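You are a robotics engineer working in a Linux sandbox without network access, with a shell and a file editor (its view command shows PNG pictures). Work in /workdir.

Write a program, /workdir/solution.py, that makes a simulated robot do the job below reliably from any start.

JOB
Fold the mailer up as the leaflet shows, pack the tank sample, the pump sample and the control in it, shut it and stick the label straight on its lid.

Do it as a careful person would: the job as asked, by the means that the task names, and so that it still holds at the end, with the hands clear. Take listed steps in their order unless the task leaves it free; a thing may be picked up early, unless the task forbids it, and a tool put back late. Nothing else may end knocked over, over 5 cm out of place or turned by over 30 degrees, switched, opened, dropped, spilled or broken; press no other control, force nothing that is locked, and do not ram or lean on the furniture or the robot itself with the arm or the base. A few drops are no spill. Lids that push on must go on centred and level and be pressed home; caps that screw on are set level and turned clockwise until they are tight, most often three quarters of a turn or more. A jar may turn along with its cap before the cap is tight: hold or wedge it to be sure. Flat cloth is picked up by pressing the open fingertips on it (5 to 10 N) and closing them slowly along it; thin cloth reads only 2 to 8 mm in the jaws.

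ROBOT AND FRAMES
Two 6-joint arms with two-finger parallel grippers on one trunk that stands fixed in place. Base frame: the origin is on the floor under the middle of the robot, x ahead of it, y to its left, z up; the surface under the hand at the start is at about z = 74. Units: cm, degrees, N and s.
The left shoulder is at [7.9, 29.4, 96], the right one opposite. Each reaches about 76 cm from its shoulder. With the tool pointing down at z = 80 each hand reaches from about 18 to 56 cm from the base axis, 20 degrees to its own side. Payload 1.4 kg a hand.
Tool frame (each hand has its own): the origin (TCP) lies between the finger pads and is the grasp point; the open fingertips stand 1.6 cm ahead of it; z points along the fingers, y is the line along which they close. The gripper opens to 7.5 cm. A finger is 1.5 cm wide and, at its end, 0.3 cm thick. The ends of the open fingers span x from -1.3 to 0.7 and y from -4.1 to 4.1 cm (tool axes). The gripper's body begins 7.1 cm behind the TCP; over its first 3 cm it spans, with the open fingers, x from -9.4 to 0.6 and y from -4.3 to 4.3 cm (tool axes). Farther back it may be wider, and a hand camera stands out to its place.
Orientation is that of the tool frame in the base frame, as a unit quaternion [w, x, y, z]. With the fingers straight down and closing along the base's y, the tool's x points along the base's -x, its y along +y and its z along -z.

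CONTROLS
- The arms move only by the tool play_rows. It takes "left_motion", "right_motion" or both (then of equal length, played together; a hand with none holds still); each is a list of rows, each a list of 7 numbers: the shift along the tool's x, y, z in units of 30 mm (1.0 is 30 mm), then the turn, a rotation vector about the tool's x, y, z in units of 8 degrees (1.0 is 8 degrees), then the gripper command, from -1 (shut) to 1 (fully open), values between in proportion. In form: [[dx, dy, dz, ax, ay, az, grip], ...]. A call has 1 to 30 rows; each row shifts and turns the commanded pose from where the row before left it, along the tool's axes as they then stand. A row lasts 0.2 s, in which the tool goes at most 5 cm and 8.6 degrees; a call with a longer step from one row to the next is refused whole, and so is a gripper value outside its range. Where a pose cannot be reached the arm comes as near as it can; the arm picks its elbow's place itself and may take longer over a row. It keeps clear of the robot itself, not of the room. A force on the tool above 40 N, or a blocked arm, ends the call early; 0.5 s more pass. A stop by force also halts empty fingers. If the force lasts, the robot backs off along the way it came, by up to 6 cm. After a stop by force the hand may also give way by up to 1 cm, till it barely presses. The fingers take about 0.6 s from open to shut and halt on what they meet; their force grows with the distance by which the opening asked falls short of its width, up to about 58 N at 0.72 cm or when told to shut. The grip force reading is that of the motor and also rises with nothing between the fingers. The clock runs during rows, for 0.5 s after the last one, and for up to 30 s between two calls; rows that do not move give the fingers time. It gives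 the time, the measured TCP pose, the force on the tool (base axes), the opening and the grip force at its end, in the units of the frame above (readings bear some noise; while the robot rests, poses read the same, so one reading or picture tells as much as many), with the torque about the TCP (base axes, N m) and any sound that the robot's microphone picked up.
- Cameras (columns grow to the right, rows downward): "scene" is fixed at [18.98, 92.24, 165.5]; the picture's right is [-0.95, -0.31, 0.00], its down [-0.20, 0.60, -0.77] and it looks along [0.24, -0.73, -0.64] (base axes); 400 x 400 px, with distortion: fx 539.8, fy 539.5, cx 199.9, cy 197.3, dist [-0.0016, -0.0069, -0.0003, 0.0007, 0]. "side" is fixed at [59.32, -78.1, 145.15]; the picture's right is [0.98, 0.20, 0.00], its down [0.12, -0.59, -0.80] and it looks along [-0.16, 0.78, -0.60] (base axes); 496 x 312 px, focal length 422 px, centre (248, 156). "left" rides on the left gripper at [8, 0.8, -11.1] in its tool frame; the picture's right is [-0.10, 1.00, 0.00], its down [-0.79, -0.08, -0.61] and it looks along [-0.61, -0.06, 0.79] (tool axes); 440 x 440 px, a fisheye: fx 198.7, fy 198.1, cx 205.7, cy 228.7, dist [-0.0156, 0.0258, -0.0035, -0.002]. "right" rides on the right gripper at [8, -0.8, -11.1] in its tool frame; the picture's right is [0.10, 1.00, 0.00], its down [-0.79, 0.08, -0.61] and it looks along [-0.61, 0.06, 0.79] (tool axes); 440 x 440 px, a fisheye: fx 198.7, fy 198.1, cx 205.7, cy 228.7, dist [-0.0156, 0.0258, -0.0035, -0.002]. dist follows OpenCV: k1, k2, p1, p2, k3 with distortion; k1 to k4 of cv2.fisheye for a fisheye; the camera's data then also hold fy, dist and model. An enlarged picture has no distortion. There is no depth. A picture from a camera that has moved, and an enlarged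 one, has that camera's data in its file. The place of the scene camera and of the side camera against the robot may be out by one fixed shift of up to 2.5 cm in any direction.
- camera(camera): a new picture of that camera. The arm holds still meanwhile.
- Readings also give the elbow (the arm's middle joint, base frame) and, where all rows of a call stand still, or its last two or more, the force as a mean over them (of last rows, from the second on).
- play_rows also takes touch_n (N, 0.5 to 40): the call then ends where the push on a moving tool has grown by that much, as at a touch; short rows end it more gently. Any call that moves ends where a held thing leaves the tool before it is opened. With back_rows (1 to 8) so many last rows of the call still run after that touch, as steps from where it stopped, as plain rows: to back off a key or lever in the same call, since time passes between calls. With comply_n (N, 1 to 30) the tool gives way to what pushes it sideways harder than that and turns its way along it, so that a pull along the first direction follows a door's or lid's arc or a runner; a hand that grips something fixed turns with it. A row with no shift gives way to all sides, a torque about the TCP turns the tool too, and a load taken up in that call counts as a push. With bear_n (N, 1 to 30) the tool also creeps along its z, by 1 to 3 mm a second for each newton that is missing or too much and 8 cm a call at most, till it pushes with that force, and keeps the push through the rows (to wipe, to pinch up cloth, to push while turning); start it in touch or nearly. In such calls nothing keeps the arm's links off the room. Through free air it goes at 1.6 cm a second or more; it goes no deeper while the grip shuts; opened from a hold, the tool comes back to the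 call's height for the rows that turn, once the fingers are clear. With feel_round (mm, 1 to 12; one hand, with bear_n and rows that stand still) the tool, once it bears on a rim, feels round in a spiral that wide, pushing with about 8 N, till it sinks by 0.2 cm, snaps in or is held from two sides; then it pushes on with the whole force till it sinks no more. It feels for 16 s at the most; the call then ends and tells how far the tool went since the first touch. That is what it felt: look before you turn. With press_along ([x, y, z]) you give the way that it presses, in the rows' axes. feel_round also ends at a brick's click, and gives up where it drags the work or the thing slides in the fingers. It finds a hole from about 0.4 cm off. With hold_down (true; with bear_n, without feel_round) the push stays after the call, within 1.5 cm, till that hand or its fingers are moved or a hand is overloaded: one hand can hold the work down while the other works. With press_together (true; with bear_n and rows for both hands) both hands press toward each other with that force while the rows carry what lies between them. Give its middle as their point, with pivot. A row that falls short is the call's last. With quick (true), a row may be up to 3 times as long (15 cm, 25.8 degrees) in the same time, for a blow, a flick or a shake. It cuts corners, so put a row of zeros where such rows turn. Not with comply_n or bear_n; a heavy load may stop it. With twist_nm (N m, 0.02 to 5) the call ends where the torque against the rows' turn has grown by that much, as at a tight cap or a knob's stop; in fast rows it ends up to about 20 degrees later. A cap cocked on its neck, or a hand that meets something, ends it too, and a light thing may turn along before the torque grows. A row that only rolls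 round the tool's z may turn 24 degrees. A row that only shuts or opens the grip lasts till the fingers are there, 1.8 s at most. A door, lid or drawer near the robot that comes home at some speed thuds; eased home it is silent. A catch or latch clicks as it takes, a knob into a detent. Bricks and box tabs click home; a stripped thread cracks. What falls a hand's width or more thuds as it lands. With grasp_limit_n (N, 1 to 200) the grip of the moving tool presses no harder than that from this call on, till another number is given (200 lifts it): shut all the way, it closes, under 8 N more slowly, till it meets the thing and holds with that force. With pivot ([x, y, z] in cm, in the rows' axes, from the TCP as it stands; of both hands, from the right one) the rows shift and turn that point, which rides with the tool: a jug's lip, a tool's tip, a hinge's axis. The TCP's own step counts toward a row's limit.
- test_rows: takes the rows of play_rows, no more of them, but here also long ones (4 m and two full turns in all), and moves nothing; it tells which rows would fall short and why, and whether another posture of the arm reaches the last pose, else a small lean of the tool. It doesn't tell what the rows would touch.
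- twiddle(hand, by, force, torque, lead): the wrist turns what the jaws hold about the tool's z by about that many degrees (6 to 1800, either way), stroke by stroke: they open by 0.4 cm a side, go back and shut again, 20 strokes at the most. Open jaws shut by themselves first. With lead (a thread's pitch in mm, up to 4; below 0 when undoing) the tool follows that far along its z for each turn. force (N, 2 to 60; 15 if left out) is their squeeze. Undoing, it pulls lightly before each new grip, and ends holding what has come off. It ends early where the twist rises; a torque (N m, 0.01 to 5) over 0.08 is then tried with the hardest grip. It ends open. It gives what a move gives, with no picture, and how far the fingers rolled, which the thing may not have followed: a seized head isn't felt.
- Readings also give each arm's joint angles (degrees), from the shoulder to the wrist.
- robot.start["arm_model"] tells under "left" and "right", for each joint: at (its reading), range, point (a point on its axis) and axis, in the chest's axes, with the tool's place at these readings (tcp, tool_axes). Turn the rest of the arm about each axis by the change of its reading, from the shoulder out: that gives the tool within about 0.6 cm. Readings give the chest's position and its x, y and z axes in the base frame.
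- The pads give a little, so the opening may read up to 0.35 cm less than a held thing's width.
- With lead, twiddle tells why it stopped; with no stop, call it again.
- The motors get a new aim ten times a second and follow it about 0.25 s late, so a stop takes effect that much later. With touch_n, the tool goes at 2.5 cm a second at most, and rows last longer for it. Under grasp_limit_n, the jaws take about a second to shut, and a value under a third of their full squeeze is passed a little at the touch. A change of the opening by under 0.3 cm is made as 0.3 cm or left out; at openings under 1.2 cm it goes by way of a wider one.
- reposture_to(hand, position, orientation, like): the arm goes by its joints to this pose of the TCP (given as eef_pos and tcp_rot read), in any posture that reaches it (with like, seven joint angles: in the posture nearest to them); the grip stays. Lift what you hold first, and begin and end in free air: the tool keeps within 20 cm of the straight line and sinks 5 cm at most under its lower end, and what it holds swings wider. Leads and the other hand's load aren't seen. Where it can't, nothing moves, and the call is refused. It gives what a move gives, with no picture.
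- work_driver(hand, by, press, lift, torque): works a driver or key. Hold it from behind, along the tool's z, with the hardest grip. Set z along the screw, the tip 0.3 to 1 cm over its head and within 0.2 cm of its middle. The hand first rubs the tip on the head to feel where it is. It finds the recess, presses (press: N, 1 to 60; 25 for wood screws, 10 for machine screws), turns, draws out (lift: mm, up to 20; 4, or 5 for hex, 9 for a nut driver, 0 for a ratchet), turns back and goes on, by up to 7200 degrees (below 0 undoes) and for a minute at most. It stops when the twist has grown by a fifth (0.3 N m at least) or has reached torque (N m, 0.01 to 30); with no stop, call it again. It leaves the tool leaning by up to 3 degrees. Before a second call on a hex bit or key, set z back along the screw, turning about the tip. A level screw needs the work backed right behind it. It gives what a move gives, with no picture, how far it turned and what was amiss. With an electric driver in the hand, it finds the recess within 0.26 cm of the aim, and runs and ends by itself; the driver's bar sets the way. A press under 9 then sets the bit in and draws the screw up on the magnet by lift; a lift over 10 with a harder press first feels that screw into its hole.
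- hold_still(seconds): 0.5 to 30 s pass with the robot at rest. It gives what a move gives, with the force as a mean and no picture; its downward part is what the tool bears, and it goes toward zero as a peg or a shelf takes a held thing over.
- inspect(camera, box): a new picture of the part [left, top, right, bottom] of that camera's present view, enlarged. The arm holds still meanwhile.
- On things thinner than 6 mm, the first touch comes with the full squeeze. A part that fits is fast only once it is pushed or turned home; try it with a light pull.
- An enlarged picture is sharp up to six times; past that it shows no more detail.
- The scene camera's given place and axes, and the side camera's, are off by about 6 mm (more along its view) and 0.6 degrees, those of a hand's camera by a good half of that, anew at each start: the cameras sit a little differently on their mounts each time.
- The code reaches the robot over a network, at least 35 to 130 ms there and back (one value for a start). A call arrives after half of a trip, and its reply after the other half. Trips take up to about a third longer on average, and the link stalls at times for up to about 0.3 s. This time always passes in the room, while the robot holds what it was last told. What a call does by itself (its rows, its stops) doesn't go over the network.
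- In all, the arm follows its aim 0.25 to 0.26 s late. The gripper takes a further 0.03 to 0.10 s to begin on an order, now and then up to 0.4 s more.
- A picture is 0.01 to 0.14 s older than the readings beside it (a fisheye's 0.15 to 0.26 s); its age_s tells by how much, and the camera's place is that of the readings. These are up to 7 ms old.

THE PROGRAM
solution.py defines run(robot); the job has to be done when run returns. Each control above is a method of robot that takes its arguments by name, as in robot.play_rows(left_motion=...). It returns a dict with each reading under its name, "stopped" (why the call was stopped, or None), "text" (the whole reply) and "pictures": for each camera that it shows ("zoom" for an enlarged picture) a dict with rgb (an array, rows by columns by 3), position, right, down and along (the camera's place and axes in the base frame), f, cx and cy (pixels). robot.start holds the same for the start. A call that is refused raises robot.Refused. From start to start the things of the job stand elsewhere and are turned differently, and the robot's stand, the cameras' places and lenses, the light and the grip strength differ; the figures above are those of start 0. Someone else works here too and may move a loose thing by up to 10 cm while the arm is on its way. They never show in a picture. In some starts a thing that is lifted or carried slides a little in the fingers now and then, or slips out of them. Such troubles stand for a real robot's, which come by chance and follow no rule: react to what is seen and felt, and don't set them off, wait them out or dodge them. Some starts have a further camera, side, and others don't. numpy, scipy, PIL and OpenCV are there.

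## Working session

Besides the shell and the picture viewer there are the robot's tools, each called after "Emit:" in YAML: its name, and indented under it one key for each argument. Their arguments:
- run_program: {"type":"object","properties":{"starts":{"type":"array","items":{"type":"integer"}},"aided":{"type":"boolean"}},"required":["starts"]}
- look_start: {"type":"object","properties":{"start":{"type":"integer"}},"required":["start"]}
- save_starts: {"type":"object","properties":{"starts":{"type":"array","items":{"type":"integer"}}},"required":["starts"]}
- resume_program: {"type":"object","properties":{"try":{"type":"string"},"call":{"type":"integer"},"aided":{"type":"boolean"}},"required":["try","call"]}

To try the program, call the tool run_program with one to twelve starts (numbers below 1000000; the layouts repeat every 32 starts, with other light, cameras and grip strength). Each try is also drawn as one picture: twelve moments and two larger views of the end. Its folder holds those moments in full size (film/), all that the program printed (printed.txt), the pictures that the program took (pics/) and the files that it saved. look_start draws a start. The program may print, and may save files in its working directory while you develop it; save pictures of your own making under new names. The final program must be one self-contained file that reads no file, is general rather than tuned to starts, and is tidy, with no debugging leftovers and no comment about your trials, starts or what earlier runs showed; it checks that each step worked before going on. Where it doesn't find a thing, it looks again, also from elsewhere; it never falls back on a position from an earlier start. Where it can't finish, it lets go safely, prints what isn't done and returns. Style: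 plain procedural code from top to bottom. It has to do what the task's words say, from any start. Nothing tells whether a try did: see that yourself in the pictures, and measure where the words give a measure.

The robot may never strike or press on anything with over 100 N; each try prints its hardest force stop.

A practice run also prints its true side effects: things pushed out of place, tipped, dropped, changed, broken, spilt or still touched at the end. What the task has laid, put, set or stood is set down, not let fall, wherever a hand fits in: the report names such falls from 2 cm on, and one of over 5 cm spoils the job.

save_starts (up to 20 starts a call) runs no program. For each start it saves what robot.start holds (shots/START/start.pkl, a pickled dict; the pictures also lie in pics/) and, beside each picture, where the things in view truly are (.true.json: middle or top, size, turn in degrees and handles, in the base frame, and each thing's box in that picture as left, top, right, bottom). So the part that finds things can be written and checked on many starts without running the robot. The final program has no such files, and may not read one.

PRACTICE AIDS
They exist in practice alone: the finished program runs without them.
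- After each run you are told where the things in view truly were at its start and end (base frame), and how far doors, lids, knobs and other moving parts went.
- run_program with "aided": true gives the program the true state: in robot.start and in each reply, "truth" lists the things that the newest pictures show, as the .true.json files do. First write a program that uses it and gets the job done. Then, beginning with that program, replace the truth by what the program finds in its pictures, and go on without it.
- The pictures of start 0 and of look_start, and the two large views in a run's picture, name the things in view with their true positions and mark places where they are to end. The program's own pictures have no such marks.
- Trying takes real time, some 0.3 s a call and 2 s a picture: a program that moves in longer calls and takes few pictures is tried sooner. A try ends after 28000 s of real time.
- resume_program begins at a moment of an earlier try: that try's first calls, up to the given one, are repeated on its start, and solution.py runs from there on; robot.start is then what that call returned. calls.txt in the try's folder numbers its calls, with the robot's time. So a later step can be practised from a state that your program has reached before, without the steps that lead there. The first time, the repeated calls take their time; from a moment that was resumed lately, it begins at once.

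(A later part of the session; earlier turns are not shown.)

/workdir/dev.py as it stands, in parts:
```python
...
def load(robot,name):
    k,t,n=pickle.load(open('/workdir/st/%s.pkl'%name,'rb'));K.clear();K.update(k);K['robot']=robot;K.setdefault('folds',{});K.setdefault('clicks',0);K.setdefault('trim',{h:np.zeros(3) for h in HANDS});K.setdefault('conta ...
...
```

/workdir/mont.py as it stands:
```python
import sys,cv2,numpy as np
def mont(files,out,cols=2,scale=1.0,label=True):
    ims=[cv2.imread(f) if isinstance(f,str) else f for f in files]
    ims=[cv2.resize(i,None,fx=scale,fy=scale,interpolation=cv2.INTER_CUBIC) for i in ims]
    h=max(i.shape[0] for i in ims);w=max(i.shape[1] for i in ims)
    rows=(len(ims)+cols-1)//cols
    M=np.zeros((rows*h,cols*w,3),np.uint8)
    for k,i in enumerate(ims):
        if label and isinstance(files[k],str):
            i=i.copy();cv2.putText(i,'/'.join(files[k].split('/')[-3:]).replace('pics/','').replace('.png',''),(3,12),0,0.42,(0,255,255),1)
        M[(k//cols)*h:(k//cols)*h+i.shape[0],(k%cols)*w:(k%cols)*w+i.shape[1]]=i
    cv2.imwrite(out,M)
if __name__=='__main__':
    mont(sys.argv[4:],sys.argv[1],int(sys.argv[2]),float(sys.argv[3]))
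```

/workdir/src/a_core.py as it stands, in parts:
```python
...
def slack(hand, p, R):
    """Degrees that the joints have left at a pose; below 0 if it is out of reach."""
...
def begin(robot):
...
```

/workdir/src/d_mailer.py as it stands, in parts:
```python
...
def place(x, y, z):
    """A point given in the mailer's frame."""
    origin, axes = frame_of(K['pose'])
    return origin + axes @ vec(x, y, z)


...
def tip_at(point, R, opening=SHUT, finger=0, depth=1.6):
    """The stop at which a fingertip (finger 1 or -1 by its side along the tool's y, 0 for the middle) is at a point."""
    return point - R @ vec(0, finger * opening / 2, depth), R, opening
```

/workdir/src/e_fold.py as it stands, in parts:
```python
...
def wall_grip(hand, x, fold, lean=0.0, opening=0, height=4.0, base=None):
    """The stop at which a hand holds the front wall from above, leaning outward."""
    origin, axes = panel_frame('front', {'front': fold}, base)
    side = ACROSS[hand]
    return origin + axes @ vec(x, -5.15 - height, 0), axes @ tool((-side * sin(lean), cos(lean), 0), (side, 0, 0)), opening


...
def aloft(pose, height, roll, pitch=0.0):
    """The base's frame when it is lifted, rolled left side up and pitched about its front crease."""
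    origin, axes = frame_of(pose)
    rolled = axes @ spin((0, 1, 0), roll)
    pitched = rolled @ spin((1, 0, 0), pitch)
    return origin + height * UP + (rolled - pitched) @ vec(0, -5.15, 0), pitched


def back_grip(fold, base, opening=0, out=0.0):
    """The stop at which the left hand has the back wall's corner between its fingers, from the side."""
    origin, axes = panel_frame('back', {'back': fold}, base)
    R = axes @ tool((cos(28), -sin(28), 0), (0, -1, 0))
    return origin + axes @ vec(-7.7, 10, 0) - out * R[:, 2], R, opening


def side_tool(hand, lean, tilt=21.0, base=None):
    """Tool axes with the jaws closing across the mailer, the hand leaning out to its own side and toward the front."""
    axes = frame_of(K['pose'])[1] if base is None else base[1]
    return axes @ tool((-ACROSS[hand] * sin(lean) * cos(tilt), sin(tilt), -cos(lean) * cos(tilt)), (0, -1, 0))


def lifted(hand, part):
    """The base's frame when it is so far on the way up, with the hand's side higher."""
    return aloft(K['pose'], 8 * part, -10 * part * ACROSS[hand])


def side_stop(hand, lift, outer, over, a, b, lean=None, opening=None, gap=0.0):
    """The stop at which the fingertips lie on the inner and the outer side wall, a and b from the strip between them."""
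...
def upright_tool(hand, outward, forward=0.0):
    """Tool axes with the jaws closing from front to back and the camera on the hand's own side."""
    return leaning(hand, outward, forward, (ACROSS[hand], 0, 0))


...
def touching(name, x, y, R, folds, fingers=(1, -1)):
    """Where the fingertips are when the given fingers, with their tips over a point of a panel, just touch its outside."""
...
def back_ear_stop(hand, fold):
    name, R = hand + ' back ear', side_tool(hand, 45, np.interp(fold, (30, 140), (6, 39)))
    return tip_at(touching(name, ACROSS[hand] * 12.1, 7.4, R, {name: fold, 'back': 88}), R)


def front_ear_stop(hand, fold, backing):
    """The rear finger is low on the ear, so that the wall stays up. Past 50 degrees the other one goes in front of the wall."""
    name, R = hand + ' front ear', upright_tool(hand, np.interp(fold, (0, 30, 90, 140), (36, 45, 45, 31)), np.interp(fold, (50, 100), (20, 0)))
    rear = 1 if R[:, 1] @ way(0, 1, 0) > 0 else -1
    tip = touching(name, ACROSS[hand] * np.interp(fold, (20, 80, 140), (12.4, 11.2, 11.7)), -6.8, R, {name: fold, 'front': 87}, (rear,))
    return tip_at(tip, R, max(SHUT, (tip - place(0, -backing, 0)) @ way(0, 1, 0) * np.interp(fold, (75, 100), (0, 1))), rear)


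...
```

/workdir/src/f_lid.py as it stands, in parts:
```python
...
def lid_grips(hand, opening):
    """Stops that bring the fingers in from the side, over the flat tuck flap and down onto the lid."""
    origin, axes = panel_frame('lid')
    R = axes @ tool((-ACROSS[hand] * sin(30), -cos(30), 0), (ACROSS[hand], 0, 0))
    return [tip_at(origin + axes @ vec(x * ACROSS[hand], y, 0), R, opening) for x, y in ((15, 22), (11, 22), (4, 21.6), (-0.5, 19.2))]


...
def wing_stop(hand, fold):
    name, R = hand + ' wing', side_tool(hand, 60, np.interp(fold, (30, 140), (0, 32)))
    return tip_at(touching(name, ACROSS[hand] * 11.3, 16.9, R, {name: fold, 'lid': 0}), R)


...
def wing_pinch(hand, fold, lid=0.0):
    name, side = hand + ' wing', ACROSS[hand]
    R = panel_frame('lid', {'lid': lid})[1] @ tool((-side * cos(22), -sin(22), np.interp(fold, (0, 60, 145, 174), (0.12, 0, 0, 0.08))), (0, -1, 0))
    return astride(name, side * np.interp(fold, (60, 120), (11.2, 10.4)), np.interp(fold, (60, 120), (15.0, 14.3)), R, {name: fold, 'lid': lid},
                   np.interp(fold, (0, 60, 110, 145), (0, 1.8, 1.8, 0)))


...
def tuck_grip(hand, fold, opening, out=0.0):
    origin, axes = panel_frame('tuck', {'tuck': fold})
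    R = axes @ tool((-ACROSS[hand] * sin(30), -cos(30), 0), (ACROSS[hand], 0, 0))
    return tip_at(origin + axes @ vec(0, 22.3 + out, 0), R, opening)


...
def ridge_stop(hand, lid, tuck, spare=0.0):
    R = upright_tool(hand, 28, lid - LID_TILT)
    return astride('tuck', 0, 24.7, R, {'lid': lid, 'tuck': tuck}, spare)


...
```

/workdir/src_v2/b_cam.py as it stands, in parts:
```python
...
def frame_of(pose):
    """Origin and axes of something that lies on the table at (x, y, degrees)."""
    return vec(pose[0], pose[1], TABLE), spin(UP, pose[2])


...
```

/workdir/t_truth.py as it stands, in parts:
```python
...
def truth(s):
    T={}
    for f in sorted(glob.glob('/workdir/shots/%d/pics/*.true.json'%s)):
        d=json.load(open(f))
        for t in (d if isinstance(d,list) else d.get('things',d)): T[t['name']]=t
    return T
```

```bash
cd /workdir; sed -n 268,330p src/e_fold.py; sed -n 1,58p src/f_lid.py
```

```text
    follow(hand, [(p, R, 5)], speed=2);look(hand);st('lifted',False)
    follow(hand, [side_stop(hand, *under)], speed=2)
    steps = lerp(under, touch, 2) + lerp(touch, half, 3) + lerp(half, level, 2)
    assert play({hand: [side_stop(hand, *step) for step in steps], other: [carrying(lifted(hand, step[0])) for step in steps]}, speed=1.2)
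    shift(other, 0, push=-10 * UP);look(hand);st('level',False)


def roll_over(hand):
    """Stand the side wall up, turn its inner half over with the upper finger and squeeze the two halves together."""
    side = ACROSS[hand]
    follow(hand, [side_stop(hand, 0, fold, 10, 4, 0, 54, 5, 0.2) for fold in (77, 88)], speed=1.2, push=2 * way(-side, 0, 0))
    for a, b in (((10, 55), (50, 52)), ((50, 52), (90, 45))):
        follow(hand, [side_stop(hand, 0, 90, over, 4, 0, lean, 5.4, 0.1) for over, lean in lerp(a, b, 3)], speed=1,
               push=4 * way(-side * cos(b[0]), 0, -sin(b[0])), rest=1)
    for a, b in ((90, 125), (125, 155), (155, 180)):
        follow(hand, [side_stop(hand, 0, 90, over, 4, 3.8) for over in np.linspace(a, b, 4)[1:]], speed=1, turning=4,
               push=-(3 + 4 * sin(b)) * UP, rest=1)


def click_home(hand):
    """Squeeze the double wall lightly and slide the fingers down on it, which drags its tab into the slot."""
    clicks = K['clicks']
    set_jaws(hand, 0, grasp_limit_n=10, rest=4)
    for force in (12, 18, 24):
        if K['clicks'] == clicks:
            shift(hand, 0, push=-force * UP, rest=2)
    shift(hand, 0, push=0)
    return K['clicks'] > clicks


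def hold_side(hand):
    """Take a finished side wall from above."""
    R = side_tool(hand, 0, 25)
    p = tip_at(place(8.47 * ACROSS[hand], 0, 1.5), R)[0]
    follow(hand, [(p - 7 * R[:, 2], R, 3), (p - R[:, 2], R, 3)], speed=2.5)
    follow(hand, [(p, R, 3), (p, R, 0)], rest=3)
    shift(hand, 0, push=-10 * UP)
    note_grip(hand)


def let_go(hand):
    shift(hand, 0, push=0)
    set_jaws(hand, 3, grasp_limit_n=200)
    shift(hand, -8 * K['goal'][hand][1][:, 2])


def slide(hand, pose):
    """Slide the mailer to a pose by the wall that is held."""
    follow(hand, [carrying(aloft(K['pose'], 0.3, 0))], push=0)
    assert follow(hand, [carrying(aloft(pose, 0.3, 0))], speed=2, turning=5)
    follow(hand, [carrying(frame_of(pose))], push=-10 * UP, rest=1)
    K['pose'] = pose


# ---------------------------------------------------------------- shutting

def lid_grips(hand, opening):
    """Stops that bring the fingers in from the side, over the flat tuck flap and down onto the lid."""
    origin, axes = panel_frame('lid')
    R = axes @ tool((-ACROSS[hand] * sin(30), -cos(30), 0), (ACROSS[hand], 0, 0))
    return [tip_at(origin + axes @ vec(x * ACROSS[hand], y, 0), R, opening) for x, y in ((15, 22), (11, 22), (4, 21.6), (-0.5, 19.2))]


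def hold_lid(hand):
    stops = lid_grips(hand, 4.5)
    assert follow(hand, by_joints(hand, stops[0]) + stops[1:2], speed=3)
    assert follow(hand, stops[2:], speed=1.5, rest=1)
    settle(hand)
    assert follow(hand, [stops[-1], (*stops[-1][:2], 0)], rest=3)
    shift(hand, 0, push=-7 * UP)


def leave_lid(hand):
    shift(hand, 0, push=0)
    follow(hand, lid_grips(hand, 4.5)[::-1], speed=2)


def wing_stop(hand, fold):
    name, R = hand + ' wing', side_tool(hand, 60, np.interp(fold, (30, 140), (0, 32)))
    return tip_at(touching(name, ACROSS[hand] * 11.3, 16.9, R, {name: fold, 'lid': 0}), R)


def crease_wing(hand):
    """Sweep the lid's wing round with the shut fingers, so far that it will stand square by itself."""
    start = K['folds'].get(hand + ' wing', 0) - 25
    p, R, _ = wing_stop(hand, start)
    assert follow(hand, by_joints(hand, (p - 6 * R[:, 2], R, SHUT)) + [(p - 3 * R[:, 2], R, SHUT), (p, R, SHUT)], speed=3)
    sweep(hand, hand + ' wing', lambda fold: wing_stop(hand, fold), start, 155, 7, DWELL)
    look(hand);st('wing',False)
    ease_off(hand, [wing_stop(hand, fold) for fold in (140, 120, 100, 85, 68)])
    shift(hand, -6 * K['goal'][hand][1][:, 2])


def astride(name, x, y, R, folds, spare=0.0):
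    """The stop at which the front fingertip lies on a flap of the lid, and the rear one behind the lid with room to spare."""
    origin, axes = panel_frame('lid', folds)
    front = 1 if R[:, 1] @ axes[:, 2] > 0 else -1
    tip = touching(name, x, y, R, folds, (front,))
    opening = (axes[:, 2] @ (tip - origin) + CARD / 2) / (axes[:, 2] @ R[:, 1] * front)
    return tip_at(tip, R, max(SHUT, opening + spare), front)


def wing_pinch(hand, fold, lid=0.0):
    name, side = hand + ' wing', ACROSS[hand]
    R = panel_frame('lid', {'lid': lid})[1] @ tool((-side * cos(22), -sin(22), np.interp(fold, (0, 60, 145, 174), (0.12, 0, 0, 0.08))), (0, -1, 0))
    return astride(name, side * np.interp(fold, (60, 120), (11.2, 10.4)), np.interp(fold, (60, 120), (15.0, 14.3)), R, {name: fold, 'lid': lid},
                   np.interp(fold, (0, 60, 110, 145), (0, 1.8, 1.8, 0)))


def take_wing(hand):
```

```bash
cd /workdir; cat runs/106_start29/solution.py; echo ------; cat runs/107_start29/solution.py; echo -----; cat runs/013_start29/solution.py; echo ----; cat runs/030_start29/solution.py; echo; cat shots/29/pics/000_scene.true.json | python -c "
import json,sys
d=json.load(sys.stdin)
for t in (d if isinstance(d,list) else d.get('things',d)): 
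    if 'now' not in t: print(t)"
```

```text
import sys; sys.path.insert(0,'/workdir')
from dev import *
def grip(c,yaw,psi,phi,cam,opening,back=0,up=0,y=-2.5):
    A=spin(UP,yaw);f=vec(-sin(psi),cos(psi),0)
    R=A@spin((1,0,0),-phi)@tool(f,cam*vec(cos(psi),sin(psi),0))
    return tip_at(c+A@vec(0,y,up)-back*R[:,2],R,opening)
def z(t,P=None):
    P=where('right')[0] if P is None else P
    zoom('scene',P,20);zoom('side',P,20);print(t,TRUTH['label'],width('right'),-lag('right')[:3],K['last']['right_wrist_force'])
def run(robot):
    load(robot,'prelabel');K['brief']=True
    L=vec(48.1-0.9,-35.8-0.2,81.55)
    g=lambda *a,**k:grip(L,-74,-10,40,1,*a,**k)
    print(slack('right',*g(3)[:2]))
    follow('right',by_joints('right',g(3,6,4))+[g(3,4)],rest=1);look('right')
    follow('right',[g(3,1,0.2)],speed=1);settle('right');follow('right',[g(3,0,0.2)],speed=1,rest=1);look('right');z('open',L)
    save('atlabel')
    follow('right',[g(0,0,0.2)],rest=3);z('shut',L)
    follow('right',[g(0,0,1.5)],speed=0.5,rest=1);z('1.5',L)
    follow('right',[g(0,0,4)],speed=0.5,rest=1);z('4',L+2*UP)
    follow('right',[g(0,0,9)],speed=1,rest=1);z('9',L+6*UP);look('right')
    save('peeled')
------
import sys; sys.path.insert(0,'/workdir')
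from dev import *
def z(t,P=None,side=False):
    P=place(1,0,7) if P is None else P
    zoom('scene',P,22);T=TRUTH['label'];o,M=frame_of(truth_pose())
    print(t,'label',(vec(*T['centre'])-o)@M,T['yaw']-truth_pose()[2],T['tilt'],T['foot_top_z'],'box',truth_pose(),round(width('right'),2),-lag('right')[:3],K['last']['right_wrist_force'])
def lay(phi,y,h,opening=0,psi=-10):
    R=frame_of(K['pose'])[1]@spin((1,0,0),-phi)@tool(vec(-sin(psi),cos(psi),0),vec(cos(psi),sin(psi),0))
    return tip_at(place(1.8,y,5.95+h),R,opening)
def run(robot):
    load(robot,'peeled');K['brief']=True
    refit('scene')
    s=lay(30,4-7*cos(33),7*sin(33)+6)
    print(slack('right',*s[:2]),slack('right',*lay(22,-3,0.3)[:2]))
    follow('right',by_joints('right',s)+[lay(30,4-7*cos(33),7*sin(33)+1)],rest=1,carrying=True);settle('right');z('hover')
    R=upright_tool('left',40,0)
    def finger(x,y,h): return tip_at(place(x,y,5.95+0.4+h),R)
    follow('left',by_joints('left',finger(-6,3,9)),rest=1);look('left');save('hover')
    follow('right',[lay(30,4-7*cos(33),7*sin(33)-0.3)],speed=0.4,rest=1);z('touch')
    follow('right',[lay(25,-2.55,2)],speed=0.4,rest=1);z('2')
    follow('right',[lay(22,-2.85,0.9)],speed=0.4,rest=1);z('0.9');look('left')
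    follow('left',[finger(1.8,2.6,3),finger(1.8,2.6,0)],speed=1.5);shift('left',0,push=-8*UP,rest=3);z('pinned');save('pinned')
    follow('right',[lay(22,-2.85,1.2,1.5)],rest=3);z('opened')
    follow('right',[lay(22,-4.5,1.2,1.5)],speed=0.4,rest=1);z('back')
    follow('right',[lay(22,-7,1.5,1.5)],speed=0.5,rest=1);z('back2')
    follow('right',[lay(22,-9,6,1.5)],speed=2,rest=1);z('away')
    save('laid')
    shift('left',0,push=0);follow('left',[finger(1.8,2.6,2),finger(-4,2.6,8)],rest=1);z('free');look('left')
-----
import sys; sys.path.insert(0,'/workdir')
from dev import *
def run(robot):
    begin(robot)
    for t in robot.start['truth']: TRUTH[t['name']]=dict(t,n=0)
    V={c:(hand_view(c,p) if c in HANDS else view_of(p)) for c,p in robot.start['pictures'].items()}
    K['fixviews']={c:dict(V[c]) for c in V if c not in HANDS}
    K['pose'],sc=search_blank(V.values(),np.arange(0,360,4)); print(K['pose'],sc,truth_pose())
    play({h:[parking(h)] for h in HANDS})
    for h in HANDS:
        survey(h); show('sv',h)
        play({h:[parking(h)]})
        print(K['pose'],truth_pose(),np.array([s['misfit'] for s in K['sights']]),K['tips'][h],np.degrees(K['error'][h][:6]),K['error'][h][6:9])
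    for c in K['fixviews']:
        v=look(c); f,w,n=fit_camera_to_blank(aimed_at_blank(v),K['pose'],(6,3,2)); print(c,n,f['p']-v['p'],np.degrees(rotvec(f['R']@v['R'].T)))
        K['fixviews'][c]=f
    save('cal%d'%round(truth_pose()[0]*10))
----
import sys; sys.path.insert(0,'/workdir')
from dev import *
def run(robot):
    load(robot,'cal396');K['toff']=K['pose']-truth_pose()
    h='right';tsync()
    for k in range(4):
        pry_front_wall(h);ts()
        if K['folds']['front']>50:break
    save('pried')
    print(tryrows({h:[tip_at(place(3,-5,5),tool(way(0,sin(a),-cos(a)),way(1,0,0))) for a in (0,10,20,30,40,50)]}))

{'name': 'mailer', 'centre': [39.6, -6.9, 74.1], 'size': [17.6, 10.3, 0.3], 'yaw': -90.0, 'tilt': 0, 'foot_top_z': [74.0, 74.3], 'box': [122, 221, 196, 278]}
{'name': 'tank sample', 'centre': [58.1, 24.5, 75.7], 'size': [3.6, 3.6, 3.4], 'yaw': -67.0, 'tilt': 0, 'foot_top_z': [74.0, 77.4]}
{'name': 'mailer inside', 'top': [40.0, -6.9, 74.3], 'size': [13.2, 7.6], 'yaw': -90.0}
{'name': 'pump sample', 'centre': [47.1, 17.0, 75.7], 'size': [3.6, 3.6, 3.4], 'yaw': -46.0, 'tilt': 0, 'foot_top_z': [74.0, 77.4], 'box': [139, 177, 146, 193]}
{'name': 'control', 'centre': [58.3, 9.7, 75.7], 'size': [3.6, 3.6, 3.4], 'yaw': 124.0, 'tilt': 0, 'foot_top_z': [74.0, 77.4], 'box': [190, 183, 203, 196]}
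{'name': 'label', 'centre': [48.1, -35.8, 81.5], 'size': [6.0, 8.0, 0.0], 'yaw': -74.0, 'tilt': 0, 'foot_top_z': [81.5, 81.6], 'box': [234, 271, 286, 308]}
{'name': 'red lead', 'centre': [38.4, 56.0, 74.2], 'corners': [[29.8, 57.5, 74.2], [30.0, 54.6, 74.2], [48.3, 53.8, 74.6], [48.3, 58.2, 74.6]], 'top_z': 74.6, 'box': [86, 126, 104, 138]}
{'name': 'white lead', 'centre': [38.4, 44.0, 74.2], 'corners': [[30.2, 45.8, 74.2], [30.2, 42.1, 74.2], [48.3, 41.8, 74.6], [48.3, 46.2, 74.6]], 'top_z': 74.6, 'box': [73, 144, 108, 161]}
{'name': 'red plug', 'centre': [50.4, 53.8, 74.6], 'size': [1.3, 1.3, 4.6], 'yaw': -90.0, 'tilt': 90, 'foot_top_z': [74.0, 75.3], 'box': [104, 127, 118, 134]}
```

Emit:
look_start:
  start: 29

```text
t: 0.0
left_eef_pos: [33.01, 51.96, 95.45]
left_tcp_rot: [0.0, -0.001, 1.0, 0.008]
left_wrist_force: [-0.6, -0.4, 0.2]
left_moment: [0.06, 0.0, 0.05]
left_width: 7.49
left_gripper_force: 0.1
left_joint angles: [-34.7, 24.4, 0.0, 80.7, 74.5, 90.7, -34.6]
left_elbow: [16.58, 37.31, 120.0]
right_eef_pos: [35.97, -16.47, 95.4]
right_tcp_rot: [0.001, 0.0, 1.0, 0.003]
right_wrist_force: [0.7, -0.6, 0.1]
right_moment: [-0.02, 0.02, 0.02]
right_width: 7.49
right_gripper_force: 0.1
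right_joint angles: [21.3, 21.4, 0.0, 85.0, 73.4, 89.7, 21.3]
right_elbow: [16.8, -25.79, 120.61]
chest position: [-0.01, 0.0, 95.99]
chest axes: [[1.0, 0.0, 0.0], [0.0, 1.0, 0.0], [0.0, 0.0, 1.0]]
pictures: runs/108_start29/pics/000_scene.png, runs/108_start29/pics/000_right.png, runs/108_start29/pics/000_left.png, runs/108_start29/pics/000_side.png
```

View /workdir/runs/108_start29/pics/000_scene.png

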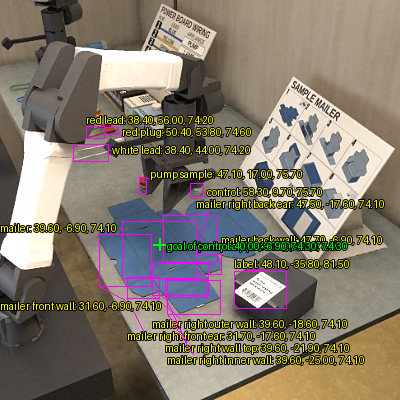

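```bash
cd /workdir; cat t_truth.py pics.sh pp.sh; cat t_top.py; python - <<'E'
from t_truth import truth
for s in range(32):
    t=truth(s);m=t['mailer']
    f=lambda n:('(%4.0f,%4.0f)'%tuple(t[n]['centre'][:2]) if n in t else '   none    ')
    print(s,f('mailer'),'%5.0f'%m['yaw'],'T',f('tank sample'),'P',f('pump sample'),'C',f('control'),'L',f('label'),t['label']['yaw'] if 'label' in t else '', [k for k in t if not k.startswith('mailer') and k not in('tank sample','pump sample','control','label')] if s<2 else '')
E
```

```text
import json,glob
def truth(s):
    T={}
    for f in sorted(glob.glob('/workdir/shots/%d/pics/*.true.json'%s)):
        d=json.load(open(f))
        for t in (d if isinstance(d,list) else d.get('things',d)): T[t['name']]=t
    return T
#!/bin/bash
# usage: pics.sh cols scale [pattern] [rundir]
d=${4:-$(ls -d runs/* | tail -1)}
python3 mont.py v/a.png $1 $2 $(ls $d/pics/*.png | grep -v 000_ | grep -E "${3:-.}")
#!/bin/bash
cat $(ls -d runs/* | tail -1)/printed.txt | sed -E "${1:-s/xxx//}"
from dev import *
tiles=[]
for s in range(32):
    st=pickle.load(open(f'shots/{s}/start.pkl','rb'))
    class R_: start=st
    begin(R_)
    V={c:(hand_view(c,p) if c in HANDS else view_of(p)) for c,p in st['pictures'].items()}
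    x,y=np.mgrid[90:15:-0.36,65:-55:-0.36]
    P=np.column_stack([x.ravel(),y.ravel(),np.full(x.size,74.)])
    best=np.zeros((x.size,3));bs=np.full(x.size,-1.)
    for c,pr in (('side',1),('scene',2)):
        if c not in V: continue
        v=V[c];u=project(v,P);ok=in_picture(v,u)
        col=np.stack([sample(v['rgb'][...,k].astype(np.float32),u) for k in range(3)],1)
        sc=ok*np.where(col.max(1)<65,0.1*pr,pr)
        m=sc>bs;best[m]=col[m]*ok[m,None];bs[m]=sc[m]
    im=np.ascontiguousarray(best.reshape(*x.shape,3)[...,::-1].astype(np.uint8))
    for g in (20,40,60,80): cv2.line(im,(0,int((90-g)/.36)),(im.shape[1],int((90-g)/.36)),(0,255,255),1)
    [cv2.line(im,(int((65-g)/.36),0),(int((65-g)/.36),220),(0,255,255),1) for g in (0,30)]
    cv2.putText(im,str(s),(2,14),0,0.5,(0,0,255),2);tiles.append(im)
cv2.imwrite('v/a.png',np.vstack([np.hstack((tiles+[tiles[0]*0]*4)[i*6:i*6+6]) for i in range(6)]))
0 (  39,  -1)  -102 T (  42,  32) P (  55,  19) C (  60,  28) L (  56, -28) -85.0 ['white lead']
1 (  51, -10)    74 T (  51,  18) P (  49,  26) C (  58,  19) L (  56, -37) -83.0 ['red lead', 'white lead']
2 (  38,  -2)  -110 T (  53,  17) P (  63,  27) C (  51,  32) L (  50, -28) -109.0 
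3 (  52,  12)   130 T (  65,  36) P (  66,  23) C (  60,  29) L (  57, -26) -109.0 
4 (  48,  -5)  -124 T (  44,  19) P (  65,  30) C (  55,  18) L (  62, -31) -90.0 
5 (  36,  17)  -102 T (  57,  32) P (  53,  44) C (  50,  32) L (  56, -17) -91.0 
6 (  41,   1)  -109 T (  51,  34) P (  72,  22) C (  38,  25) L (  53, -25) -93.0 
7 (  37,   2)  -120 T (  33,  22) P (  46,  30) C (  54,  24) L (  51, -35) -54.0 
8 (  48,  -8)   123 T (  60,  16) P (  61,   5) C (  40,  20) L (  59, -43) -63.0 
9 (  44,   3)  -104 T (  34,  22) P (  34,  38) C (  44,  29) L (  43, -28) -58.0 
10 (  36,  -7)  -107 T (  33,  16) P (  48,  17) C (  40,  19) L (  53, -42) -89.0 
11 (  44,  -3)   -81 T (  68,  35) P (  51,  20) C (  63,  19) L (  64, -25) -85.0 
12 (  43,   4)  -119 T (  53,  37) P (  58,  16) C (  49,  30) L (  58, -33) -64.0 
13 (  47,  -6)  -121 T (  70,  22) P (  47,  22) C (  55,  30) L (  59, -32) -95.0 
14 (  51,   4)   103 T (  65,  20) P (  49,  33) C (  36,  22) L (  38, -28) -77.0 
15 (  46,   2)   137 T (  70,  20) P (  59,  23) C (  49,  36) L (  43, -32) -83.0 
16 (  44,  -3)  -113 T (  43,  34) P (  40,  27) C (  39,  19) L (  58, -26) -108.0 
17 (  33,  -4)   -74 T (  56,  19) P (  45,  34) C (  59,  12) L (  33, -34) -91.0 
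18 (  39,   4)   -80 T (  38,  40) P (  57,  30) C (  27,  34) L (  50, -21) -106.0 
19 (  42,  12)   -86 T (  40,  40) P (  63,  40) C (  69,  28) L (  44, -22) -102.0 
20 (  47,   6)   -83 T (  40,  32) P (  56,  32) C (  71,  26) L (  68, -29) -77.0 
21 (  48,   8)   140 T (  47,  39) P (  64,  26) C (  37,  35) L (  41, -24) -76.0 
22 (  32,   0)  -104 T (  43,  40) P (  61,  35) C (  53,  32) L (  47, -24) -87.0 
23 (  38,  16)   -86 T (  40,  44) P (  51,  36) C (  62,  36) L (  44, -21) -87.0 
24 (  37,   8)   -88 T (  56,  30) P (  49,  34) C (  43,  42) L (  52, -18) -122.0 
25 (  37,  -4)   -31 T (  48,  34) P (  42,  27) C (  29,  16) L (  44, -27) -123.0 
26 (  48,   9)  -168 T (  48,  25) P (  55,  29) C (  65,  23) L (  48, -33) -70.0 
27 (  45,  -6)   -36 T (  53,  25) P (  36,  18) C (  27,  28) L (  34, -24) -105.0 
28 (  36,   2)   -56 T (  28,  27) P (  46,  36) C (  53,  38) L (  43, -28) -81.0 
29 (  40,  -7)   -90 T (  58,  24) P (  47,  17) C (  58,  10) L (  48, -36) -74.0 
30 (  47,   9)   -73 T (  48,  34) P (  66,  39) C (  71,  28) L (  62, -17) -85.0 
31 (  47,  11)   -82 T (  51,  35) P (  45,  41) C (  57,  46) L (  63, -11) -101.0 
```

```bash
cd /workdir; python t_top.py; python -c "
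import cv2;im=cv2.imread('v/a.png');print(im.shape)"
```

```text
(1254, 2004, 3)
```

View /workdir/v/a.png

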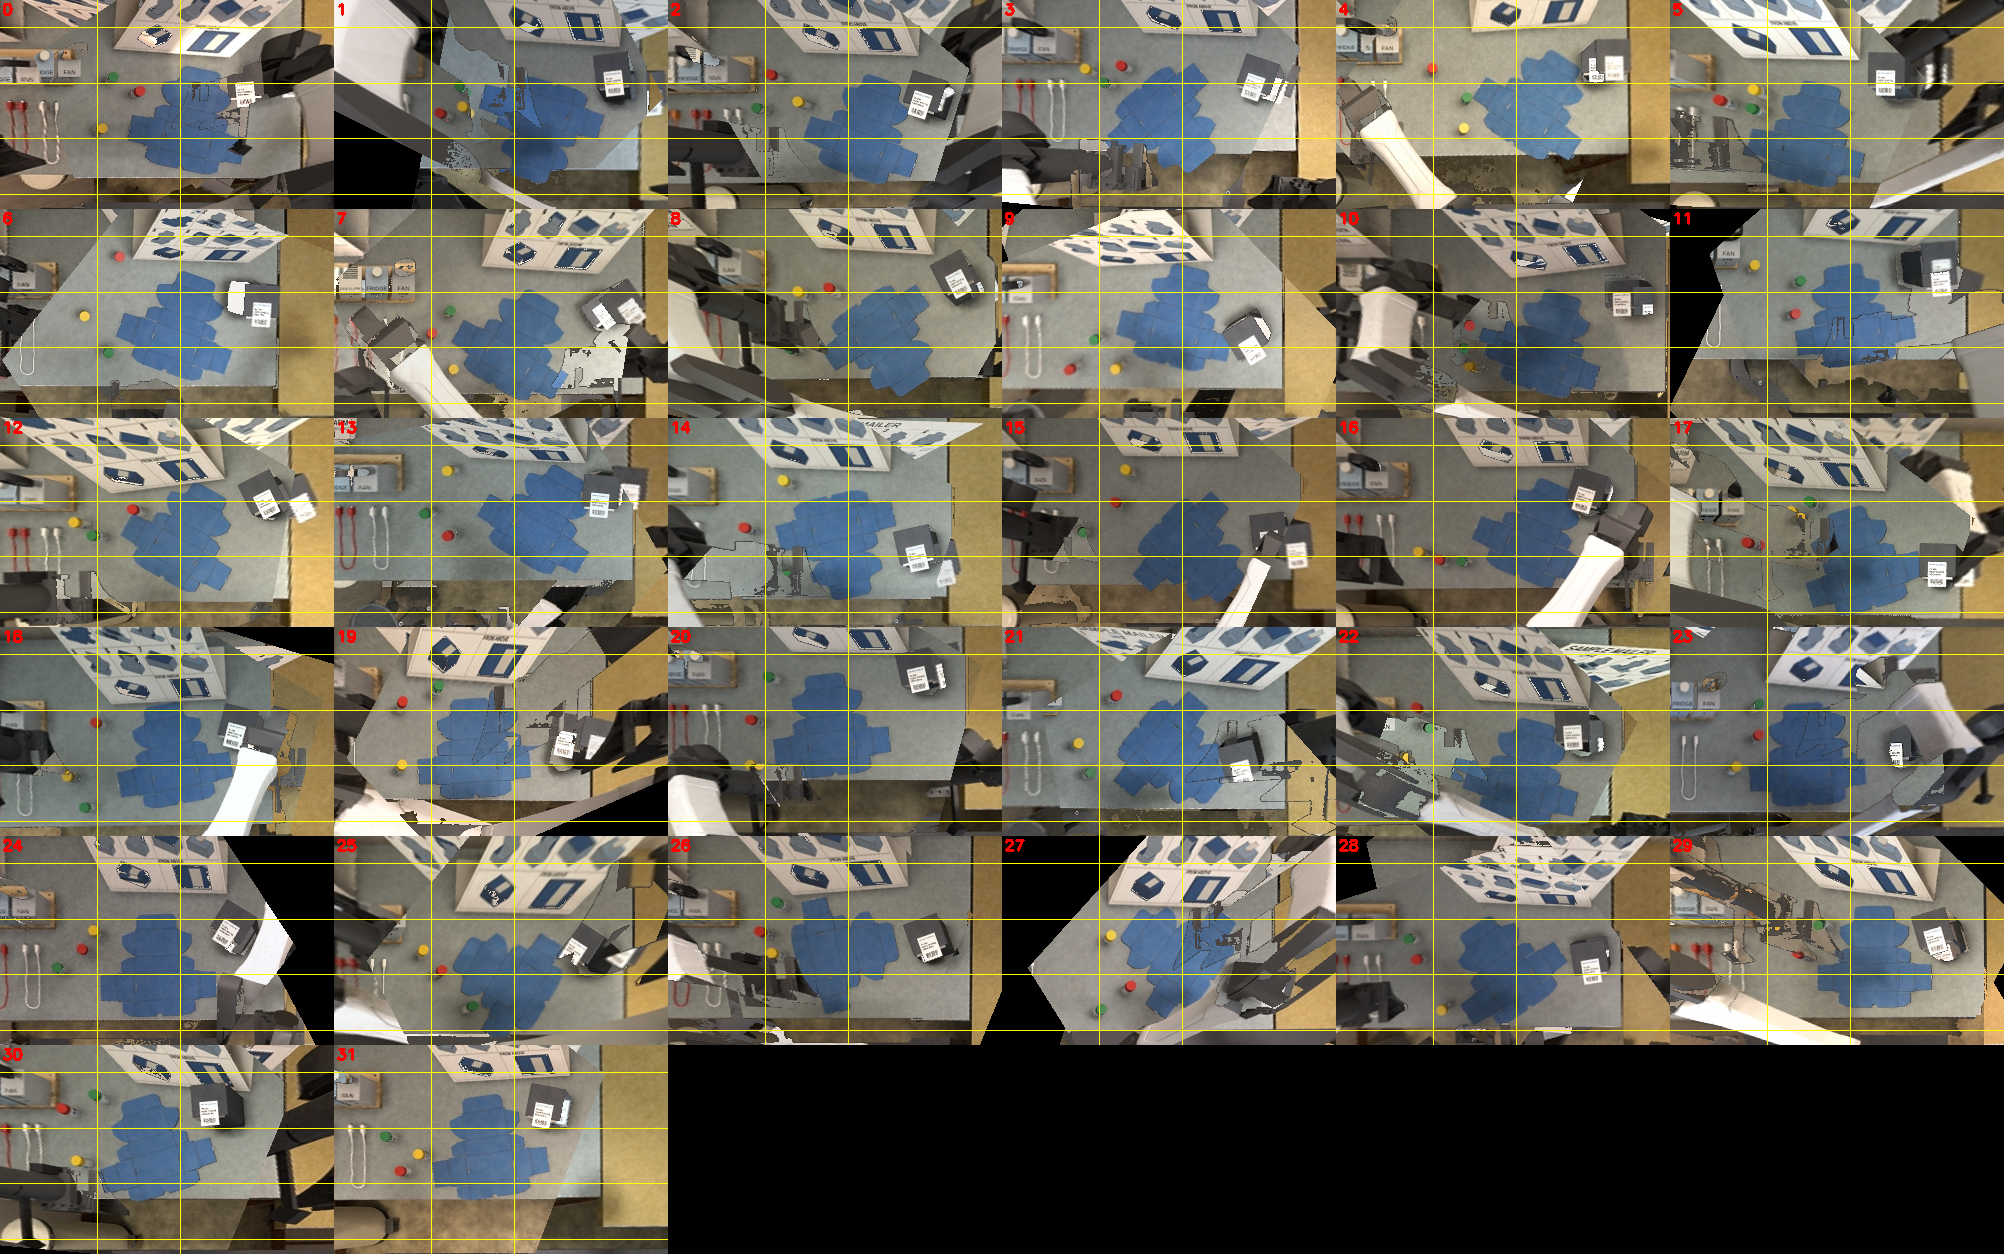

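```bash
cd /workdir; cat > t_site.py <<'E'
from dev import *
from t_truth import truth
st_=pickle.load(open('shots/29/start.pkl','rb'))
class R_: start=st_
begin(R_);K['jars']={};K['label']=None
def wall_stops():
    site=K['pose'];out=[]
    for x,yaw,front,back,roll,height,o,d in ((-3,31,68,0,0,0.5,0,0),(-3,31,68,0,26,6.6,5,8.5),(-3,31,68,0,26,6.6,0,0),(-1,10,75,50,10,2.6,0,0),(0,0,75,80,0,0,0,0)):
        base=aloft(site+(x,0,yaw),height,roll)
        out.append(('right',wall_grip('right',5,front,20,0,3.6,base)))
        if roll or back: out.append(('left',back_grip(back,base,o,d)))
    return out+[('left',back_grip(130,frame_of(site)))]
def front_stop(hand,fold):
    R = upright_tool(hand, 15, np.interp(fold, (90, 150), (24, 12)))
    return tip_at(touching('front', 2 * ACROSS[hand], -9.7, R, {'front': fold}), R)
def side_stops(h):
    K['folds']={'front':85,'back':88}
    s=[back_ear_stop(h,f) for f in(-25,60,148)]+[front_ear_stop(h,f,7) for f in(-35,30,100)]+[front_ear_stop(h,146,5.2)]
    s+=[side_stop(h,1,0,0,8,0,60,5,3.0),side_stop(h,0,65,12,4,0,53,5,0.2),side_stop(h,0,90,90,4,0,45,5.4,0.1),side_stop(h,0,90,180,4,3.8)]
    R=side_tool('right',0,25)
    if h=='right': return [(h,x) for x in s+[front_stop(h,40),front_stop(h,158)]]+[('left',back_grip(88,frame_of(K['pose']))),('left',back_grip(88,lifted(h,1)))]
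    return [(h,x) for x in s]+[('right',tip_at(place(8.47,0,1.5),R))]
def lid_stops():
    K['folds']={'front':90,'back':90}
    s=[(h,x) for h in HANDS for x in lid_grips(h,4.5)[::3]]+[('right',wing_stop('right',f)) for f in(-25,155)]+[('left',wing_pinch('left',f)) for f in(-25,174)]+[('left',wing_pinch('left',174,30))]
    s+=[('right',tuck_grip('right',60,0)),('right',ridge_stop('right',30,0)),('right',ridge_stop('right',30,118)),('right',ridge_stop('right',70,130)),('left',tip_at(place(-1,6,0.2),side_tool('left',52,-5)))]
    return s
ST={'W':wall_stops,'R':lambda:side_stops('right'),'L':lambda:side_stops('left'),'lid':lid_stops}
if __name__=='__main__':
  t0=time.time()
  for n,f in ST.items():
    for yaw in (-100,-90,-80):
        print(n,yaw,'y=',list(range(-8,21,4)))
        for x in (36,38,40,42,44):
            row=[]
            for y in range(-8,21,4):
                K['pose']=vec(x,y,yaw);s=f();v=[slack(h,*a[:2]) for h,a in s];row.append('%3.0f/%-2d'%(min(v),np.argmin(v)))
            print('  ',x,' '.join(row))
  print(time.time()-t0)
E
python t_site.py
```

```text
W -100 y= [-8, -4, 0, 4, 8, 12, 16, 20]
   36   6/0    8/1   10/1    1/2    0/2    0/2  -160/2  -159/2 
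   38  10/0   13/1    8/2    0/2    0/2    0/2   -8/2  -12/2 
   40  13/2   13/4    3/2    0/2    0/2  -169/2  -112/6  -145/6 
   42  13/2   -5/6   -2/6   -3/6  -146/2   -4/6  -127/4  -12/6 
   44  11/6    1/2   -1/2    0/2    0/4  -97/4    0/4  -59/8 
W -90 y= [-8, -4, 0, 4, 8, 12, 16, 20]
   36   8/1   13/2   12/9   10/9    9/2    0/2    0/2    0/2 
   38   7/1   13/2   13/4   13/4    7/2    0/2    0/2  -196/2 
   40   6/1   13/2   13/4   13/4    4/2    0/2    0/2    0/2 
   42   5/1   13/2   13/4   13/4    1/2    0/2    0/2    0/2 
   44   5/1   13/2   13/4   11/2    0/2    0/2   -7/2   -1/6 
W -80 y= [-8, -4, 0, 4, 8, 12, 16, 20]
   36   0/1    2/1    1/9    1/9    1/9    1/9    3/2    0/2 
   38   0/1    1/1    6/9    7/9    5/9    6/9    2/2    0/2 
   40   0/1    0/1   10/1   11/9   10/9   10/9    1/2    0/2 
   42   0/1    0/1    9/1   13/2   13/4   11/2    0/2    0/2 
   44   0/1    0/1    7/1   13/2   13/4   10/2    0/2    0/2 
R -100 y= [-8, -4, 0, 4, 8, 12, 16, 20]
   36 -12/3   -7/3   -1/4    4/4    0/14   0/14   0/13   0/13
   38  -8/3   -4/3    2/3    8/4    0/14   0/14   0/13  -9/12
   40  -3/3    0/3    6/3    9/14   0/14   0/14   0/13  -5/12
   42   1/3    4/3    8/14   9/14   0/14   0/14   0/13  -6/12
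   44   6/3    8/14   8/14   8/14   0/14   0/14 -129/14 -130/14
R -90 y= [-8, -4, 0, 4, 8, 12, 16, 20]
   36  -6/3   -4/3    0/3    6/3    8/14   4/14   0/14   0/13
   38  -1/3    0/3    4/3    8/14   8/14   5/14   0/14   0/13
   40   3/3    5/3    8/3    8/14   8/14   6/14   0/14  -0/12
   42   8/3    9/3   10/14   8/14   8/14   7/14   0/14  -6/12
   44  13/3   12/14   9/14   8/14   8/14   7/14   0/14  -6/12
R -80 y= [-8, -4, 0, 4, 8, 12, 16, 20]
   36   4/3    4/3    6/3   10/3    9/14   8/14   7/14   0/14
   38   9/3    8/3   10/3   12/14   9/14   8/14   9/14   0/14
   40  13/4   13/3   15/3   12/14   9/14   8/14   9/14 -12/12
   42  13/4   18/3   16/14  12/14   9/14   8/14   9/14  -6/0 
   44  13/4   19/14  15/14  12/14   9/14   7/0   -6/0   -6/0 
L -100 y= [-8, -4, 0, 4, 8, 12, 16, 20]
   36  15/3   10/3    6/3    4/3    4/3    0/4    0/3    0/3 
   38  19/3   14/3   10/3    8/3    9/3    1/4    0/3    0/3 
   40  23/3   18/3   15/3   13/3   13/4    2/4    0/3    0/3 
   42  27/3   23/3   19/3   18/3   13/4    2/4    0/3    0/3 
   44  12/0   20/0   23/0   22/0   13/4   -0/0    0/4  -12/0 
L -90 y= [-8, -4, 0, 4, 8, 12, 16, 20]
   36  13/3    6/3    0/3   -4/3   -6/3   -5/3   -1/3    0/3 
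   38  16/3   10/3    4/3    0/3   -1/3   -0/3    3/3    0/3 
   40  20/3   13/3    8/3    5/3    3/3    4/3    5/4    0/4 
   42  23/3   17/3   13/3    9/3    8/3    9/3    7/4    0/4 
   44  27/3   21/3   17/3   14/3   13/3   14/3    9/4    0/4 
L -80 y= [-8, -4, 0, 4, 8, 12, 16, 20]
   36   2/7    4/4   -1/4   -7/3  -12/3  -12/3  -12/3   -6/3 
   38   7/7    8/4    2/3   -4/3   -8/3   -9/3   -8/3   -3/3 
   40  12/7   12/4    6/3    0/3   -3/3   -5/3   -3/3    1/3 
   42  16/7   16/3    9/3    4/3    1/3    0/3    1/3    5/3 
   44  21/7   19/3   13/3    9/3    6/3    5/3    6/3    9/3 
lid -100 y= [-8, -4, 0, 4, 8, 12, 16, 20]
   36   5/5    7/5    5/6    0/6    0/6    0/6    0/6   -6/3 
   38  10/5   11/5    4/6    0/6    0/6    0/6   -0/3   -9/6 
   40  -8/1   11/6    0/6    0/6    0/6  -135/6   -6/3   -6/11
   42  -4/13  -0/13   0/6    0/6    0/6   -5/3  -126/6  -12/6 
   44  -8/6   -4/13 -11/13   0/6    0/6   -6/3   -6/10 -139/7 
lid -90 y= [-8, -4, 0, 4, 8, 12, 16, 20]
   36   9/9   12/6   12/6   10/6    0/6    0/6   -5/3   -8/11
   38  13/9   12/6   12/6   10/6    0/6    0/6   -6/3   -6/11
   40  13/6   12/6   12/6   10/6    0/6   -7/3   -6/3   -6/10
   42 -12/1   12/6   12/6   10/6  -12/3   -6/3   -7/11 -146/6 
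   44  -7/1   12/6   12/6   10/6   -7/3   -6/10 -125/6  -81/6 
lid -80 y= [-8, -4, 0, 4, 8, 12, 16, 20]
   36   8/4   14/9   13/6   12/8   12/8    0/6   -5/3   -6/11
   38   1/4   11/4   13/6   12/6   12/6  -12/3   -6/3  -12/2 
   40   0/4    2/4   13/6   12/6   -8/3   -2/3   -6/3   -6/3 
   42   3/4    2/4    6/4    2/4    2/4   -3/3   -6/3   -6/4 
   44   0/2    3/2  -12/4   -7/4   -3/4  -12/10  -6/3   -6/3 
15.593315124511719
```

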